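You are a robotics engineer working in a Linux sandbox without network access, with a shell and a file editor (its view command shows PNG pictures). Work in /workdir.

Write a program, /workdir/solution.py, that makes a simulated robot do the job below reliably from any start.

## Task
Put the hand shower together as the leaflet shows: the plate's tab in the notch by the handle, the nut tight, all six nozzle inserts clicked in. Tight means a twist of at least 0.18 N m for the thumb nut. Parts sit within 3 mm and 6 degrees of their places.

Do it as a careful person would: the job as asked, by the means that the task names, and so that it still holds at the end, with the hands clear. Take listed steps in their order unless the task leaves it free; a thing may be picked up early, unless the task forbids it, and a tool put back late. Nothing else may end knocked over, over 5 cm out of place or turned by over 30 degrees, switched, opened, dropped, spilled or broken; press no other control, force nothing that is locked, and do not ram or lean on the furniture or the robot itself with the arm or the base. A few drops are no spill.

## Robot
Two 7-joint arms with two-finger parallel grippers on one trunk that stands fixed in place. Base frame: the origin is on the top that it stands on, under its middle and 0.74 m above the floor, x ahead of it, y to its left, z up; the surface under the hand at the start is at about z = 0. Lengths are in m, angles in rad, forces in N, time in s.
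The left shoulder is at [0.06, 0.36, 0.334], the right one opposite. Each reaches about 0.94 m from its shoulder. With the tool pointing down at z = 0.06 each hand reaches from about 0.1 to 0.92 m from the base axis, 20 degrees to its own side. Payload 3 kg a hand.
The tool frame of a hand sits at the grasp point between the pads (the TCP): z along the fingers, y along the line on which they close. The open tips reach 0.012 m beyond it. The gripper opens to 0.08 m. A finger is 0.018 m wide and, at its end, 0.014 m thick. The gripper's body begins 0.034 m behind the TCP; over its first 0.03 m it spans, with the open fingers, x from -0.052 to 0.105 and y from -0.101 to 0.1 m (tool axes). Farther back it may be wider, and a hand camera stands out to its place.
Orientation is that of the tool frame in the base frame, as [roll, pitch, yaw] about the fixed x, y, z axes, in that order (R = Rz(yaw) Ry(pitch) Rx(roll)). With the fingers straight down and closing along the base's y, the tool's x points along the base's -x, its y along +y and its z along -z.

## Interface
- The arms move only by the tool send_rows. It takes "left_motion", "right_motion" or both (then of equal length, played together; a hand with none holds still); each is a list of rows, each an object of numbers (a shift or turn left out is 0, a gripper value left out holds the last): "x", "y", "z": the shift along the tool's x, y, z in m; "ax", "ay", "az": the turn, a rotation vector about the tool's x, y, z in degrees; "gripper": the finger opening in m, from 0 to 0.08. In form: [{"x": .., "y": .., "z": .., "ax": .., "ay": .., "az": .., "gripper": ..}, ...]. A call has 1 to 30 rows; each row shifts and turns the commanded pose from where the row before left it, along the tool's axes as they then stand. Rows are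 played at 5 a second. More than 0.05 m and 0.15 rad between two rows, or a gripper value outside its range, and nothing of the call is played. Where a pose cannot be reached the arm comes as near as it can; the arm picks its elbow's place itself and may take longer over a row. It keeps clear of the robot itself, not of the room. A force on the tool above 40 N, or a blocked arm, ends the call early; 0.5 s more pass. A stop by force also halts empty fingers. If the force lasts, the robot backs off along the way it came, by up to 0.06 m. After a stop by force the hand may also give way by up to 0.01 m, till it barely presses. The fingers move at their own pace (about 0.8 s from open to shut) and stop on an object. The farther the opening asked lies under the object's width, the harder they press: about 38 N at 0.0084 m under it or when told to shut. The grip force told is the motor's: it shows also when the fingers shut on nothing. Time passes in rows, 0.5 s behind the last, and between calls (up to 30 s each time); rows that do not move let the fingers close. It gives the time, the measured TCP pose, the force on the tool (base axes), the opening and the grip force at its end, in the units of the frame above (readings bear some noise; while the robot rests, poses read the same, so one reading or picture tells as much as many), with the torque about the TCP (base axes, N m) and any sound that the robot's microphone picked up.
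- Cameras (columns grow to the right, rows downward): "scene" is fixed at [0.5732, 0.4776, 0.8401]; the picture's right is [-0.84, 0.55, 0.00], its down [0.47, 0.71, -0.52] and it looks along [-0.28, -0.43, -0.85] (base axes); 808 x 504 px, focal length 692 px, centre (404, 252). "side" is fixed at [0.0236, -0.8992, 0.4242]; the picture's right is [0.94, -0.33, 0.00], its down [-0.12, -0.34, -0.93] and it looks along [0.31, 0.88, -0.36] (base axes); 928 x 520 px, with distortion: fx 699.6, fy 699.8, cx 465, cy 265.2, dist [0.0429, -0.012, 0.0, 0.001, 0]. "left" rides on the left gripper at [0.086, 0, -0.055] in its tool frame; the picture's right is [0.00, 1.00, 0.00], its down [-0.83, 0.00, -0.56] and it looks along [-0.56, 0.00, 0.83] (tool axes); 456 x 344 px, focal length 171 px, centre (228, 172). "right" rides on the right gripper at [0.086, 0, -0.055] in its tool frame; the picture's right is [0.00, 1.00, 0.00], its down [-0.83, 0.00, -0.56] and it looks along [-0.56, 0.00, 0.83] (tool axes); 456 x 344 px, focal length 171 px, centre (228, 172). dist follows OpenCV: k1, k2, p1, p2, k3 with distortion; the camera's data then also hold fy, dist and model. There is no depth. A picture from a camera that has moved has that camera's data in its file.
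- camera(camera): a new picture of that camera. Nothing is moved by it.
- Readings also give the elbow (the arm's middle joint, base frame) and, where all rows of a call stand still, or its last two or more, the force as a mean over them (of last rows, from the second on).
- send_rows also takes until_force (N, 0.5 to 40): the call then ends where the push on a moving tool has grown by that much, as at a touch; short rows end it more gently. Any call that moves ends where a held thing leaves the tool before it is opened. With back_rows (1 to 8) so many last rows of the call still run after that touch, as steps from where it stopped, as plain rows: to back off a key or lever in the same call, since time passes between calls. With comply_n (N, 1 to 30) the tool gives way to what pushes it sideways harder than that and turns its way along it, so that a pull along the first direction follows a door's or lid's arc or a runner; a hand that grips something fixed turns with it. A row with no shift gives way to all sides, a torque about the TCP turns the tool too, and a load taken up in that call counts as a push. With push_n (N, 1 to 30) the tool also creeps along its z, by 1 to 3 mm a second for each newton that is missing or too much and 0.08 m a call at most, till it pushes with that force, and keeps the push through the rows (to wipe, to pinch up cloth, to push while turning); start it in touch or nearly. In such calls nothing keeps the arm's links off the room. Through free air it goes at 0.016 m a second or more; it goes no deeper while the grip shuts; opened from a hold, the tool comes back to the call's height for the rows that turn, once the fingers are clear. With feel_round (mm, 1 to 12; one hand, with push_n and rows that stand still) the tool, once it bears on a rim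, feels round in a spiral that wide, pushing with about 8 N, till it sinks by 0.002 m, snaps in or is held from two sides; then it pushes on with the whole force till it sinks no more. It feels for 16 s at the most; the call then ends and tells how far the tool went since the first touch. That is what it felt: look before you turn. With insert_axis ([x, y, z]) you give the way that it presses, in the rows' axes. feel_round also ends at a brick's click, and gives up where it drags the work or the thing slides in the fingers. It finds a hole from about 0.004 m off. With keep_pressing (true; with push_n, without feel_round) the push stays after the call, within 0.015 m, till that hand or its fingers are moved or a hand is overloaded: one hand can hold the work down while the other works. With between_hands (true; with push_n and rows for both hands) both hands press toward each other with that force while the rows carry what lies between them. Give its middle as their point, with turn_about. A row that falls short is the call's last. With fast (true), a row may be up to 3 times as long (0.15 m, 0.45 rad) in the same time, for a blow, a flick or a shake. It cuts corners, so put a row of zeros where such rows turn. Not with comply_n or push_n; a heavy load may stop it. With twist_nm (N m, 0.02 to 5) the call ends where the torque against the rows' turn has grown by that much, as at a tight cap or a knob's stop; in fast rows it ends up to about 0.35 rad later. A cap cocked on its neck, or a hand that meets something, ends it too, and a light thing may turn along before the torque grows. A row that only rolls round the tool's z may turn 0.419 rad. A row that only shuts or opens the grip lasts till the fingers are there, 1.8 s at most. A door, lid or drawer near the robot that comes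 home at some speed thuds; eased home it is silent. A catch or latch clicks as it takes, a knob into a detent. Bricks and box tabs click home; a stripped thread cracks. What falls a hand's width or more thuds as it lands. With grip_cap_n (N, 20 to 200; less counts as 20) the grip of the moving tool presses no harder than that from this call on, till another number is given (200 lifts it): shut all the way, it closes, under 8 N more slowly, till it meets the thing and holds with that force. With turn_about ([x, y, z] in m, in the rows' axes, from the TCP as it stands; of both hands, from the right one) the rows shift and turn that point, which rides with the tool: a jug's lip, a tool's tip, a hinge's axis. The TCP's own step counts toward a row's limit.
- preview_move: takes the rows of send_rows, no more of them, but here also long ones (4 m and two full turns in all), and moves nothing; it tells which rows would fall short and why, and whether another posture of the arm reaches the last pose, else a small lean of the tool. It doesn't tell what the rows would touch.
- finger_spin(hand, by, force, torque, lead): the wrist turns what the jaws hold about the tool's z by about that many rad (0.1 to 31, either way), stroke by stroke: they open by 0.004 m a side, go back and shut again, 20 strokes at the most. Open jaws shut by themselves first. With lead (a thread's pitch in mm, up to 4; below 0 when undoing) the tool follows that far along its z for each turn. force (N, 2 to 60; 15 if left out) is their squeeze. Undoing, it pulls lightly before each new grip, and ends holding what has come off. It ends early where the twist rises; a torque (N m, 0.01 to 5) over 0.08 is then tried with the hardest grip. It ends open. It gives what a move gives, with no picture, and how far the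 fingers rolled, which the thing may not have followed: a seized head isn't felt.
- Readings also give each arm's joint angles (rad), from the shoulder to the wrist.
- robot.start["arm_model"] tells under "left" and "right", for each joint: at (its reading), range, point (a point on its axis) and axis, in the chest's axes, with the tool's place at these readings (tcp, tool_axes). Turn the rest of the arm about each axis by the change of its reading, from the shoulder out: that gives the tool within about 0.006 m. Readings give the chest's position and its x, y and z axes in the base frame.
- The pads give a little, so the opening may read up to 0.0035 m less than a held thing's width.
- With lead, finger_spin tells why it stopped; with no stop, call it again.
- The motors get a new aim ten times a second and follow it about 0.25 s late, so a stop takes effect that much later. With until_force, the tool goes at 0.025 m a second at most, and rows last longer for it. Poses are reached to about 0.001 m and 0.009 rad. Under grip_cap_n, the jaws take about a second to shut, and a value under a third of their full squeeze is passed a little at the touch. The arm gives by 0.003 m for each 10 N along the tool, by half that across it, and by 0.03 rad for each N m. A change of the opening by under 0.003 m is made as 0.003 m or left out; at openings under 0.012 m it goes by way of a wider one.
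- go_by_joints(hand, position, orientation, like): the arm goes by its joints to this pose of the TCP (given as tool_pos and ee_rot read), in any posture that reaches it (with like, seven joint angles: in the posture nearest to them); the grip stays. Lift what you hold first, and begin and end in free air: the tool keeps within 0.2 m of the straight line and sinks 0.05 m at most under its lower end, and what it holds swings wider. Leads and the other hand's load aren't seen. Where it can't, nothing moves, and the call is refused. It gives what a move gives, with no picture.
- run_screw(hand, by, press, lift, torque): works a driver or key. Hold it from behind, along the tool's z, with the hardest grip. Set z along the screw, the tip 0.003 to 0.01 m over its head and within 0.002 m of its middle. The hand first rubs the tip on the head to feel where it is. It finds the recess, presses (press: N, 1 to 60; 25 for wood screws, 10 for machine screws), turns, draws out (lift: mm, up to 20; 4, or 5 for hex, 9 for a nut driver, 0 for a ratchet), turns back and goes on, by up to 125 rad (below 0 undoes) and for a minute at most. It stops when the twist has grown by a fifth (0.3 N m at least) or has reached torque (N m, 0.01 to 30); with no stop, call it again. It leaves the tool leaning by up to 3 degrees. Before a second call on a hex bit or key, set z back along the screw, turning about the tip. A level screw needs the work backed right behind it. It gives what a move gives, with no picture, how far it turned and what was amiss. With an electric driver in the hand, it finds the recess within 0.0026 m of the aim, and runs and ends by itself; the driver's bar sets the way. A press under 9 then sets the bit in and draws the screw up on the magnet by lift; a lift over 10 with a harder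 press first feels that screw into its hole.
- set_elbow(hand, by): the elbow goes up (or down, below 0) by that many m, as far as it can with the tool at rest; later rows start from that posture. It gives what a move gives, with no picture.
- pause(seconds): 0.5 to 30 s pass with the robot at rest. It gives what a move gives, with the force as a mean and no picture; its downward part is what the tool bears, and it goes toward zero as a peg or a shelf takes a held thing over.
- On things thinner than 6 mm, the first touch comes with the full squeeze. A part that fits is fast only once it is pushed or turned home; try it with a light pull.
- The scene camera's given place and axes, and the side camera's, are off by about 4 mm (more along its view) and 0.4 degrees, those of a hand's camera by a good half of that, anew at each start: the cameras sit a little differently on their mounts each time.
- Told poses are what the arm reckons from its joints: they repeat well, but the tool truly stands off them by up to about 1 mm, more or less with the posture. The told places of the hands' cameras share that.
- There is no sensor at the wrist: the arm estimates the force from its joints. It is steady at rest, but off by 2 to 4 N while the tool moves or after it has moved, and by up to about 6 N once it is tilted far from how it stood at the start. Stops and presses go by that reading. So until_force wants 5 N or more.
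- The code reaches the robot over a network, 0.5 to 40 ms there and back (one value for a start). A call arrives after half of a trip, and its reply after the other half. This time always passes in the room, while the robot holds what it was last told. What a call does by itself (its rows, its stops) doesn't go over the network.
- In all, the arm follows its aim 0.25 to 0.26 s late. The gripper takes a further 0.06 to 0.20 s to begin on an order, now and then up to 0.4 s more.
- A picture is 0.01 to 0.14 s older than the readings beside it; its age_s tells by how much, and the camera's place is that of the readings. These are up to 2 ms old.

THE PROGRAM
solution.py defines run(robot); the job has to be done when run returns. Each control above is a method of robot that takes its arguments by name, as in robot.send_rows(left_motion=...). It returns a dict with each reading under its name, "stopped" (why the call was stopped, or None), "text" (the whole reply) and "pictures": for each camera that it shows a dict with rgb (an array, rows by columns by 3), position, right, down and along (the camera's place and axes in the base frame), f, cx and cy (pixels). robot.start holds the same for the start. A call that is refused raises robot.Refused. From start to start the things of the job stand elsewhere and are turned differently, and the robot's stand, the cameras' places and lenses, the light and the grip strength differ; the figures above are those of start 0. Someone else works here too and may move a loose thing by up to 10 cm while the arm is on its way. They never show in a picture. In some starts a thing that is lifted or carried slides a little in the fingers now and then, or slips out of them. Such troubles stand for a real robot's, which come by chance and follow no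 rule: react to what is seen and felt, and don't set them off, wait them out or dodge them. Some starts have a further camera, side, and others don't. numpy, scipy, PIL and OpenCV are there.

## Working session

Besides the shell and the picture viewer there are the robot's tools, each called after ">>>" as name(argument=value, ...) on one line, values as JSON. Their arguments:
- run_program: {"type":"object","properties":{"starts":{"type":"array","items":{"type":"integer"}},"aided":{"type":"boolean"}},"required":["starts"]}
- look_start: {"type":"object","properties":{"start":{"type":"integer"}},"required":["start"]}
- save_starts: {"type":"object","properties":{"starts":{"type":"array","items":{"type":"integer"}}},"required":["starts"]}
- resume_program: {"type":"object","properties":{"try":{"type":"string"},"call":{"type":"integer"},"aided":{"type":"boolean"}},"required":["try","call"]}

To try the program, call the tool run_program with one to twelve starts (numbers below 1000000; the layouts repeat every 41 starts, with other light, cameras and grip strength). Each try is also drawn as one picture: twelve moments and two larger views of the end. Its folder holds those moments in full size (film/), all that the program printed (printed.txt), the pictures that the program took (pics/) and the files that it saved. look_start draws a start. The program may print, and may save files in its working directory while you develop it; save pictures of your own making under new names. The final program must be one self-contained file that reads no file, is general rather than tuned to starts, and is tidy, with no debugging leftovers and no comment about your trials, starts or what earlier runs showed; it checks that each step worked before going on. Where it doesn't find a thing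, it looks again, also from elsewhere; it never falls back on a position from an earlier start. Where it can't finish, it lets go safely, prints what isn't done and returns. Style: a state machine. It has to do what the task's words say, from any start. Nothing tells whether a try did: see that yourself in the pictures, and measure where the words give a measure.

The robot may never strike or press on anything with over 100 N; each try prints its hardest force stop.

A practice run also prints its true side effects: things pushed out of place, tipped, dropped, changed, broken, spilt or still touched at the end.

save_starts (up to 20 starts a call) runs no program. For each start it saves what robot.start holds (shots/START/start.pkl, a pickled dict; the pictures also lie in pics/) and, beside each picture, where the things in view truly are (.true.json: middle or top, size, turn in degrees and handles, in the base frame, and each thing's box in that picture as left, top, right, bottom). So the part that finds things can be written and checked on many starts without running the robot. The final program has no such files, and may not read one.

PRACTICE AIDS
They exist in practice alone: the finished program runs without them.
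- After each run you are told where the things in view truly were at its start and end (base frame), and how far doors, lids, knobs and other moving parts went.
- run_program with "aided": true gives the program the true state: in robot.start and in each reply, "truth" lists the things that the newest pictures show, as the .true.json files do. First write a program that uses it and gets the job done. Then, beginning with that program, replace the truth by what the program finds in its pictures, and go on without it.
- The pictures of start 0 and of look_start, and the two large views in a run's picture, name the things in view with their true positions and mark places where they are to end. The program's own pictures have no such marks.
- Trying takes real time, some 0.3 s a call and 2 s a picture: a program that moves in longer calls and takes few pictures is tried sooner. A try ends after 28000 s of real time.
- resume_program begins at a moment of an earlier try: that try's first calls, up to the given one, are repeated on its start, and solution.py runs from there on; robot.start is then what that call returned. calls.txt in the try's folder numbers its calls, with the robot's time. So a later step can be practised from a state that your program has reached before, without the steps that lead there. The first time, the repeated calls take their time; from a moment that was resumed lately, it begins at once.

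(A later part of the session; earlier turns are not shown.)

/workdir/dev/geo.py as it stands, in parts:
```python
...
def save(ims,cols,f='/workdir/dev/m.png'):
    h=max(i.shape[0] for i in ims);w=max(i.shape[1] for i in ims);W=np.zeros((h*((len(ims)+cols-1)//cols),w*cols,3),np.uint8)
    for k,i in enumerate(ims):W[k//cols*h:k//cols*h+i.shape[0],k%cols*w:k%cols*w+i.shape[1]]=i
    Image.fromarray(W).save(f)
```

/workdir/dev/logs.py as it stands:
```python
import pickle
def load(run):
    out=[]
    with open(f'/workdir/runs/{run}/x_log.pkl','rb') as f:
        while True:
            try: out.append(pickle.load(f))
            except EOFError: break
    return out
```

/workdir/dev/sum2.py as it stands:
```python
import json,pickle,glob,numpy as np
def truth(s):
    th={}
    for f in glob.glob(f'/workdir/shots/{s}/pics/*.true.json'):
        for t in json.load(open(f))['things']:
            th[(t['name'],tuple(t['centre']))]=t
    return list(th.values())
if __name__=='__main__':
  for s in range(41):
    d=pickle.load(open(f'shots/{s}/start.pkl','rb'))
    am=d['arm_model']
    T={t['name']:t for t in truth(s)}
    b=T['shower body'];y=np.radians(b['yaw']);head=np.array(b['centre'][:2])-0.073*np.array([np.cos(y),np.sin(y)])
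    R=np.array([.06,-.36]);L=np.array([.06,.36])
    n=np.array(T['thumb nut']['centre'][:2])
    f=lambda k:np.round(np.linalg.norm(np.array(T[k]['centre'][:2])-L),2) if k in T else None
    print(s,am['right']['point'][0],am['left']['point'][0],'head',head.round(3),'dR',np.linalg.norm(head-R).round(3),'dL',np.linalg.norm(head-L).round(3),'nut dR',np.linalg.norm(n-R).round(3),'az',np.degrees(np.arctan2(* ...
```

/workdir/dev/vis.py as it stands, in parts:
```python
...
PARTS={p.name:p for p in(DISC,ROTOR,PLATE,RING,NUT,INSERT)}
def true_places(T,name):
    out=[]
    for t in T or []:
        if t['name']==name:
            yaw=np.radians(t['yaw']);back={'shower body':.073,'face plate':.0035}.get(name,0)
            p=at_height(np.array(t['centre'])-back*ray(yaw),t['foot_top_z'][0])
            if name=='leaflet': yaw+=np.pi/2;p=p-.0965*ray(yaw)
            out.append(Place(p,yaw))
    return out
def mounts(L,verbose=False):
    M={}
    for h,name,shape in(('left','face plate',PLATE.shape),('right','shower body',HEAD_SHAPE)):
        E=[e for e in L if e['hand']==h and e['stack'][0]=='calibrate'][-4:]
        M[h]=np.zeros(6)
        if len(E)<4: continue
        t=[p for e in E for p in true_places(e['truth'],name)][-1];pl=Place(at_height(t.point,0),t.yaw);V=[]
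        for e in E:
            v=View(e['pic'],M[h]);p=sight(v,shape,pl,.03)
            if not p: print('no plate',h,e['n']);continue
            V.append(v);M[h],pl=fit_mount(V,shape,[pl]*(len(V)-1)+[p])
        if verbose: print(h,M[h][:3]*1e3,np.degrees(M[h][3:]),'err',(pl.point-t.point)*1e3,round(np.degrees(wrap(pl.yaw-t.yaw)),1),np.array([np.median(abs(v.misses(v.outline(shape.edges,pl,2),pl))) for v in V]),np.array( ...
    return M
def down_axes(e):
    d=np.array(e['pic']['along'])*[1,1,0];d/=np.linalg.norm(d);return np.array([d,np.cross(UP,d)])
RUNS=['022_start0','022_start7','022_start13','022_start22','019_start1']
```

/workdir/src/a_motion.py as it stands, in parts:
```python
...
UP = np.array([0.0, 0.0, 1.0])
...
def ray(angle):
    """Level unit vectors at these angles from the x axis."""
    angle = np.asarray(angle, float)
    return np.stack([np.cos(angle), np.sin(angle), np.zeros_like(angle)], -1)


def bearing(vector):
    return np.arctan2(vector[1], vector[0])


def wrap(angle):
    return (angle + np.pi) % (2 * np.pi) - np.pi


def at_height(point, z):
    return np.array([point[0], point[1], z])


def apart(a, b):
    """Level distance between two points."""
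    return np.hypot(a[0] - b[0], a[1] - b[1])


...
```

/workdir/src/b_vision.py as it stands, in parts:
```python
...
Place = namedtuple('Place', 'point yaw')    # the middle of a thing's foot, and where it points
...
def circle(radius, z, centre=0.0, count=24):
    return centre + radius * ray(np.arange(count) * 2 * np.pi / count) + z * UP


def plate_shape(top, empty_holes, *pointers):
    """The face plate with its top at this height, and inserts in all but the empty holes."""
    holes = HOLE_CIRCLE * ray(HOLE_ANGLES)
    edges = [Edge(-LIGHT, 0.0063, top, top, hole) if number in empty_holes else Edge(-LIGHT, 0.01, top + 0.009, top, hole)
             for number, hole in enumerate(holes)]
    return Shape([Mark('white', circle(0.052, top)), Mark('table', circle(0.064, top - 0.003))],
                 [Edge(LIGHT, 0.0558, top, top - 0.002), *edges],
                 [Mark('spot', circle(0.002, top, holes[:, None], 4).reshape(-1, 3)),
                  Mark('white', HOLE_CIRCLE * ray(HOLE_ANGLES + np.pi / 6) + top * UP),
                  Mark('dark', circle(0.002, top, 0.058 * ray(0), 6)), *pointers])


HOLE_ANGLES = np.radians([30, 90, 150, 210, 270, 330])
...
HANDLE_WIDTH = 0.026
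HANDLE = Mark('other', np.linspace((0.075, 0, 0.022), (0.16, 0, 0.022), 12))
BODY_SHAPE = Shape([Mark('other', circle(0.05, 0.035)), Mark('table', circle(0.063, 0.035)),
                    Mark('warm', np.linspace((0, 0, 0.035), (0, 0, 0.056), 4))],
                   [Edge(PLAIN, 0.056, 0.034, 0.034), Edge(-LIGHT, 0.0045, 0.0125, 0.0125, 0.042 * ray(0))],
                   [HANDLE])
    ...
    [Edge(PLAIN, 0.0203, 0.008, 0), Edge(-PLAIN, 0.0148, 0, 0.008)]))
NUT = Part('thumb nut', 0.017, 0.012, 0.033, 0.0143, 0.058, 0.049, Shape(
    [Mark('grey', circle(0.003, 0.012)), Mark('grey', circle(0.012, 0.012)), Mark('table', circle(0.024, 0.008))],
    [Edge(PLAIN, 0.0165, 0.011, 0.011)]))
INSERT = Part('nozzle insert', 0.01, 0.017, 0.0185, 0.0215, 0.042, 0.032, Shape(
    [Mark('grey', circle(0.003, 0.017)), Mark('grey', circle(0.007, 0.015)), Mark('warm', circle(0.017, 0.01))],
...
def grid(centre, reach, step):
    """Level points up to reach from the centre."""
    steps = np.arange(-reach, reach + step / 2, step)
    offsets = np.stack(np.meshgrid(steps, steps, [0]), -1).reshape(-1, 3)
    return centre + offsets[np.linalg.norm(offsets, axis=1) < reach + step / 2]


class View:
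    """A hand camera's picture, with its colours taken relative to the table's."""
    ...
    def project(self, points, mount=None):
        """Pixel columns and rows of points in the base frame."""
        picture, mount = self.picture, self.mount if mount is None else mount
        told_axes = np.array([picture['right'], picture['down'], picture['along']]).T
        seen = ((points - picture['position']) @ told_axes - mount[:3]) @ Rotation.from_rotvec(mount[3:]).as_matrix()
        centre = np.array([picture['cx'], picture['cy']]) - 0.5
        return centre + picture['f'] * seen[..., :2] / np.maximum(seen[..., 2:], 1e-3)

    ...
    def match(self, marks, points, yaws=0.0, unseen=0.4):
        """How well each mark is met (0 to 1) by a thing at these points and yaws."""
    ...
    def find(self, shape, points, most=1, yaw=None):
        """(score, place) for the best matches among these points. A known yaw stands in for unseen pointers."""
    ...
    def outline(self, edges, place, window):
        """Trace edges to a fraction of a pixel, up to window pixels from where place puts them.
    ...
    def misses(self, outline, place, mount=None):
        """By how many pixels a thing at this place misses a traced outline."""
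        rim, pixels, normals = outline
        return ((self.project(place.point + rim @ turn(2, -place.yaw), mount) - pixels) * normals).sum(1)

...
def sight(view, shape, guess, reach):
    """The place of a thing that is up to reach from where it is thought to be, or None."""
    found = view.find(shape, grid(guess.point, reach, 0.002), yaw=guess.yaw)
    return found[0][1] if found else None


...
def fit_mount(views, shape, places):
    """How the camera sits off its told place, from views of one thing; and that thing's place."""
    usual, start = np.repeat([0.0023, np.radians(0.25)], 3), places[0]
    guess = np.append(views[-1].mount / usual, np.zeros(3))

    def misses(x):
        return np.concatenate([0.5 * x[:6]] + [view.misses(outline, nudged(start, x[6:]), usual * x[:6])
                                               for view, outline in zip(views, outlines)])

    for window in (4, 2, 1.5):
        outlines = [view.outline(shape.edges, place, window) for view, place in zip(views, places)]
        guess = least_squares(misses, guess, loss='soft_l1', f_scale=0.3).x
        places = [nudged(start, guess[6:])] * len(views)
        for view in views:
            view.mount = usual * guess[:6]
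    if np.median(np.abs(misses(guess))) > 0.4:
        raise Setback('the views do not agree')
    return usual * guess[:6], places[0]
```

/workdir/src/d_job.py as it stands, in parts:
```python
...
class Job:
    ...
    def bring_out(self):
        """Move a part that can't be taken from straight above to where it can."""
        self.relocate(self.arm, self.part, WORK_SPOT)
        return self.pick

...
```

```bash
cd /workdir/dev; sed -i 's/Edge(-LIGHT, 0.0063, top, top, hole)/Edge(-LIGHT, 0.006, top, top, hole)/; s/np.repeat(\[0.0023, np.radians(0.25)\], 3), places\[0\]/np.array([0.0023, 0.0023, 0.005, 0.0044, 0.0044, 0.0044]), places[0]/; s/np.linspace((0.075, 0, 0.022), (0.16, 0, 0.022), 12)/np.linspace((0.07, 0, 0.024), (0.12, 0, 0.024), 12)/; s/misses(guess))) > 0.4/misses(guess))) > 0.5/' ../src/b_vision.py
cat > v5.py <<'EOF'
from vis import *
import collections
R=collections.defaultdict(list)
for run in sys.argv[1:] or RUNS:
    L=logs.load(run);M=mounts(L)
    for e in L:
        k=e['stack'][0]
        if k in('survey','calibrate'):continue
        v=View(e['pic'],M[e['hand']]);A=down_axes(e)
        if k=='take':
            name=e['part'] if e['stack'][1]!='relocate' or e['hand']=='left' else 'thumb nut';sh=PARTS[name].shape
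            T=true_places(e['truth'],name)
            if not T: continue
            t=min(T,key=lambda t:apart(t.point,e['pose'][0]));t=Place(at_height(t.point,.006 if name=='nozzle insert' else 0),t.yaw)
        else:
            T=true_places(e['truth'],'shower body')
            if not T: continue
            t=Place(at_height(T[0].point,0),T[0].yaw)
            plate=[p for p in true_places(e['truth'],'face plate') if .025<p.point[2]<.035]
            if plate:
                ins=[p.point for p in true_places(e['truth'],'nozzle insert') if .028<p.point[2]<.04]
                empty=[i for i,a in enumerate(HOLE_ANGLES) if all(apart(t.point+.038*ray(t.yaw+a),p)>.01 for p in ins)]
                sh=plate_shape(.04,empty,HANDLE);name=f'head {"" if len(empty)==6 else "+inserts"}';t=Place(at_height(plate[0].point,0),plate[0].yaw)
            else: sh=BODY_SHAPE;name='body '+str(e['load'])
        f=v.find(sh,grid(t.point+(.003,.002,0),.02,.002),yaw=t.yaw+.05)
        if not f: print('MISSED',run,e['n'],name,v.match([*sh.marks,*sh.pointers],*t,.7));continue
        s,p=f[0];R[name].append([*(A@(p.point-t.point)*1e3),np.degrees(wrap(p.yaw-t.yaw)) if sh.pointers else 0,s,np.median(v.misses(v.outline(sh.edges,p,2.5),p))])
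for k,r in R.items():
    r=np.array(r);print(f'{k:20s}',len(r),'mean',r.mean(0),'sd',r.std(0)[:3],'max',abs(r[:,:3]).max(0),'min score',r[:,3].min().round(2))
EOF
python3 v5.py
```

```text
MISSED 022_start0 15 body face plate [0.9  0.64 1.   1.  ]
flow disc            6 mean [0.54 0.19 0.   1.   0.67] sd [0.34 0.45 0.  ] max [0.94 0.93 0.  ] min score 1.0
body flow disc       5 mean [-0.66  0.17 -0.11  0.89 -0.4 ] sd [0.73 0.49 0.42] max [1.68 0.96 0.69] min score 0.85
body None            10 mean [-0.02  0.09 -0.04  0.86 -0.4 ] sd [0.49 0.59 0.41] max [0.87 1.17 0.82] min score 0.85
rotor                7 mean [0.49 0.15 0.   0.96 0.45] sd [0.52 0.36 0.  ] max [1.52 0.83 0.  ] min score 0.73
body rotor           5 mean [-0.23 -0.18 -0.    0.9  -0.38] sd [0.25 0.61 0.29] max [0.61 1.07 0.48] min score 0.87
face plate           5 mean [-0.26 -0.27  0.03  0.96  0.  ] sd [0.44 0.66 0.29] max [1.09 1.5  0.48] min score 0.96
head                 44 mean [-0.13  0.16 -0.1   0.87 -0.03] sd [0.42 0.47 0.32] max [0.97 1.15 0.5 ] min score 0.73
spray ring           5 mean [ 0.24 -0.47  0.    1.    0.18] sd [0.57 0.52 0.  ] max [0.92 1.07 0.  ] min score 1.0
thumb nut            6 mean [-1.15  0.27  0.    0.99 -0.1 ] sd [0.87 0.59 0.  ] max [2.12 0.94 0.  ] min score 0.98
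nozzle insert        12 mean [0.3  0.23 0.   1.   0.49] sd [0.27 0.23 0.  ] max [0.96 0.53 0.  ] min score 1.0
head +inserts        23 mean [ 0.13  0.11 16.1   0.82  0.07] sd [ 0.41  0.46 40.53] max [  1.2    0.87 120.78] min score 0.72
body face plate      4 mean [ -0.56  -0.12 -47.09   0.69  -0.29] sd [ 0.21  0.67 48.16] max [ 0.74  1.19 99.88] min score 0.66
```

```bash
cd /workdir/dev; cat > v6.py <<'EOF'
from vis import *
ims=[]
def crop(v,p,sh,half=36,sc=4.5):
    c=v.project(p.point+.008*UP).round().astype(int)
    Mx=np.array([[sc,0,-(c[0]-half)*sc],[0,sc,-(c[1]-half)*sc]],float)
    im=cv2.warpAffine(v.picture['rgb'],Mx,(int(2*half*sc),)*2,flags=cv2.INTER_CUBIC)
    im=(255*(im/255.)**.8).astype(np.uint8)
    for u in v.outline(sh.edges,p,2.5)[1]: cv2.circle(im,tuple(((u-(c-half))*sc).round().astype(int).tolist()),1,(255,0,0),-1)
    return im
if __name__=='__main__':
  for run in RUNS[:2]+RUNS[4:]:
    L=logs.load(run);M=mounts(L);seen=set()
    for e in L:
        if e['stack'][0]!='take':continue
        v=View(e['pic'],M[e['hand']])
        name=e['part'] if e['stack'][1]!='relocate' or e['hand']=='left' else 'thumb nut';sh=PARTS[name].shape
        if (name,e['hand']) in seen or name in('face plate','nozzle insert'):continue
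        seen.add((name,e['hand']));T=true_places(e['truth'],name)
        t=min(T,key=lambda t:apart(t.point,e['pose'][0]));t=Place(at_height(t.point,0),t.yaw)
        ims.append(crop(v,sight(v,sh,t,.01),sh,*((36,4.5) if name=='flow disc' else (24,6.75))))
  save(ims,5)
EOF
python3 v6.py
```

```text
(no output)
```

View /workdir/dev/m.png

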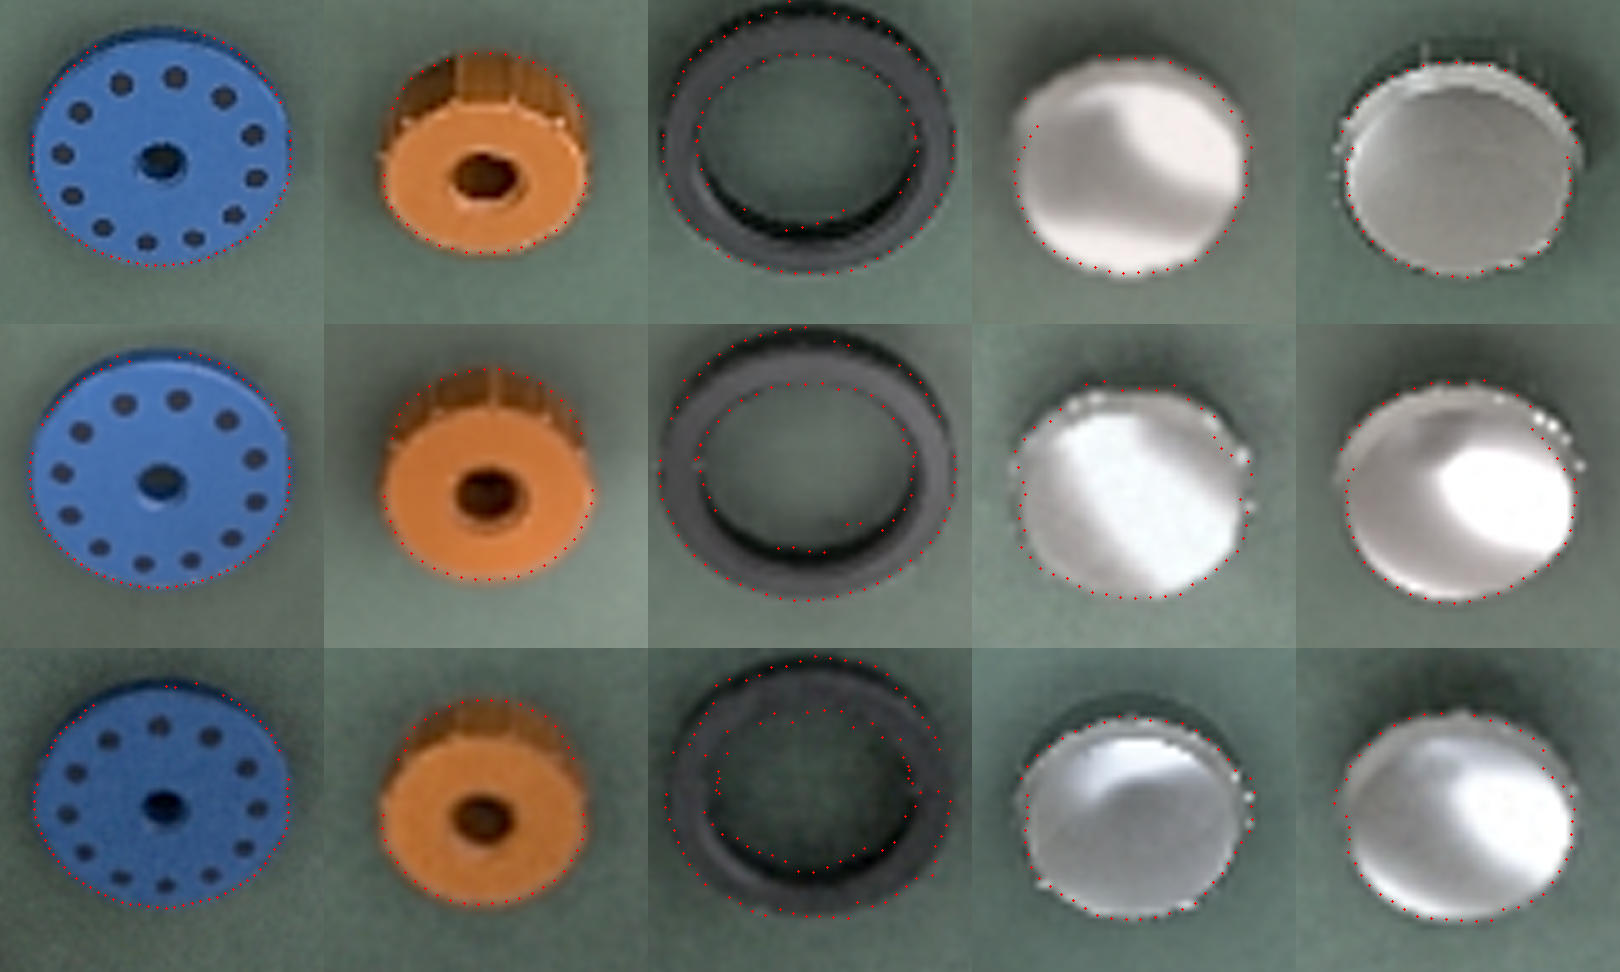

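```bash
cd /workdir; grep -n -E "^== click_in|heard|does not|did not" runs/022_start0/printed.txt | grep -v "^[0-9]*:heard" | cut -c1-330 | head -30; grep -n -A12 "^== click_in" runs/022_start0/printed.txt | sed -n '55,75p' | cut -c1-260
```

```text
99:== click_in nozzle insert t=433.6 cpu=5
103:      note right send_rows 445.1 [0.3466 0.0789 0.0537] [-4.1, -6.5, 22.8] w 0.0183 ['heard: snap']
132:== click_in nozzle insert t=462.2 cpu=5
136:      note right send_rows 471.9 [0.3866 0.0828 0.0526] [-3.2, -4.3, 23.5] w 0.0183 ['heard: snap']
165:== click_in nozzle insert t=486.3 cpu=5
168:      note right send_rows 494.0 [0.4018 0.1184 0.058 ] [-0.9, -2.0, -2.9] w 0.018 ['heard: snap', "stopped in row 4 (right hand): the force on the tool changed by as much as was asked; the commanded pose now lies on the row's line, as far along as the tool got"]
169:click_in: the insert does not enter its hole
170:== click_in nozzle insert t=495.1 cpu=5
171:      note right go_by_joints 496.2 [0.4198 0.1192 0.1494] [1.7, 0.0, -0.7] w 0.0183 ['heard: pop']
174:      note right send_rows 502.8 [0.4158 0.1204 0.0527] [-6.4, -5.6, 23.6] w 0.0183 ['heard: snap']
203:== click_in nozzle insert t=521.5 cpu=6
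207:      note right send_rows 535.9 [0.3947 0.1526 0.0524] [-3.3, -5.0, 24.0] w 0.0183 ['heard: snap']
236:== click_in nozzle insert t=552.3 cpu=6
239:      note right send_rows 565.1 [0.3577 0.1508 0.0522] [-3.6, -6.5, 23.5] w 0.0183 ['heard: snap']
268:== click_in nozzle insert t=578.1 cpu=6
272:      note right send_rows 588.4 [0.3414 0.1179 0.053 ] [-3.2, -8.1, 24.8] w 0.0183 ['heard: snap']
210-left_ee_rot: [-3.14, -0.003, 2.615]
211-left_force: [0.7, 1.2, -0.7]
212-left_mean force: [0.63, 1.13, -0.75]
213-left_wrist_torque: [-0.11, 0.16, -0.05]
214-left_width: 0.0531
215-left_finger_force: 0.0
--
236:== click_in nozzle insert t=552.3 cpu=6
237-      look 53 ['line_up', 'click_in'] t=558.5
238-      in hand [ 1.1  0.  12.1] tilt 1 yaw -178.0 w 0.0174
239-      note right send_rows 565.1 [0.3577 0.1508 0.0522] [-3.6, -6.5, 23.5] w 0.0183 ['heard: snap']
240-t: 565.1
241-left_tool_pos: [0.31, 0.4399, 0.3199]
242-left_ee_rot: [-3.14, -0.003, 2.615]
243-left_force: [0.4, 1.1, -0.3]
244-left_mean force: [0.36, 1.19, -0.24]
245-left_wrist_torque: [-0.22, 0.01, -0.11]
246-left_width: 0.0531
247-left_finger_force: 0.1
248-left_joint angles: [-0.29, -0.969, -0.017, 2.889, -0.016, 1.225, -0.822]
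--
```

```bash
cd /workdir/dev; cat > v7.py <<'EOF'
from vis import *
from sum2 import truth
def drag(p,yaw,way,Lg):
    p=p.copy();tail=p+Lg*ray(yaw)
    for w in way:
        for q in np.linspace(p,w,100): tail=q+Lg*(tail-q)/np.linalg.norm(tail-q)
        p=w
    return bearing(tail-p)
for run in RUNS:
    L=logs.load(run);H=[true_places(e['truth'],'shower body')[0] for e in L if e['stack'][:2]==['find_head','slide_body']]
    for a,b in zip(H,H[1:]): print(run,a.point[:2],round(np.degrees(a.yaw)),b.point[:2],round(np.degrees(b.yaw)),np.degrees([drag(a.point,a.yaw,[b.point],l) for l in(.1,.13,.16,.2)]))
out=[]
for n in range(41):
    h=true_places(truth(n),'shower body')[0];s=np.array([.30,.11,0])
    out.append([*h.point[:2]*100,np.degrees(h.yaw),np.degrees(drag(h.point,h.yaw,[s],.13)),np.degrees(drag(h.point,h.yaw,[np.array([.30,h.point[1],0]),s],.13))])
out=np.array(out);print(np.percentile(out,[0,10,50,90,100],axis=0))
EOF
python3 v7.py; cat t10.py | head -30
```

```text
022_start0 [ 0.16 -0.02] -68 [0.26 0.11] -116 [-113.61 -108.05 -103.4   -98.47]
022_start0 [0.26 0.11] -116 [0.33 0.11] -146 [-145.59 -140.04 -136.18 -132.6 ]
022_start0 [0.33 0.11] -146 [0.36 0.11] -147 [-155.2  -153.32 -152.08 -150.95]
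022_start7 [ 0.24 -0.21] -109 [0.32 0.11] -105 [-104.19 -104.4  -104.64 -104.96]
022_start13 [ 0.2  -0.17] -90 [0.29 0.11] -106 [-106.35 -105.44 -104.48 -103.24]
022_start22 [ 0.2  -0.12] -97 [0.3  0.11] -112 [-112.19 -111.11 -110.04 -108.76]
019_start1 [ 0.23 -0.19] -92 [0.29 0.11] -102 [-101.33 -100.85 -100.33  -99.66]
[[  16.15  -26.1  -111.   -118.09 -104.73]
 [  19.66  -23.43 -102.   -108.66  -96.3 ]
 [  22.66  -21.01  -90.   -101.98  -93.05]
 [  25.64  -13.5   -78.    -96.8   -91.72]
 [  30.83   -2.24  -66.    -88.78  -89.8 ]]
from fake import *
G=build();globals().update({k:v for k,v in G.items() if k[0]!='_'})
np.set_printoptions(precision=3,suppress=True,linewidth=200)
r=Fake(G,0);J=Job(r);J.to_fit=J.to_fit[4:];J.leaflet=Place(np.array([.445,-.1,0]),0.)
J.left.readings['left_joint angles']=np.array([-.1,0,0,2,0,1,0])
print(' '*14,*[f'{d:5d}' for d in range(-150,-40,10)])
for spot in [(x,y,0) for x in(.27,.30,.33) for y in (.05,.1,.15,.2)]:
  out=[]
  for deg in range(-150,-40,10):
    J.head=Place(np.array(spot),np.radians(deg));arm=J.right;along=J.head.yaw
    def route(choice):
        side, lean = choice
        grip = (at_height(J.head.point + 0.165 * ray(along), 0.022), pointing_down(along + side * np.pi, lean if side else -lean))
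        return [raised(grip, 0.06), grip]
    J.prepare(arm, leave_out='head', also=[Post(J.head.point, 0.125, 0.085, 0.4)]);arm.planner.opening=.055
    C=[(side, lean) for side in (0, 1) for lean in (0.45,0.52, 0.6, 0.9,1.0)]
    out.append(min([k for k,c,q in J.ranked(arm,route,C)],default=99))
  J.prepare(J.left,leave_out='head');J.left.planner.other_arm=np.empty((0,3)),np.empty(0)
  n=J.ranked(J.left,J.fit_route(NUT,J.head.point),HEADINGS)
  J.prepare(arm,leave_out='head');arm.planner.opening=.03
  ins=J.ranked(arm,J.fit_route(INSERT,J.head.point),HEADINGS)
  print(spot,*[f'{o:5.1f}' for o in out],len(n),round(min(k for k,c,q in n),2),len(ins))
```

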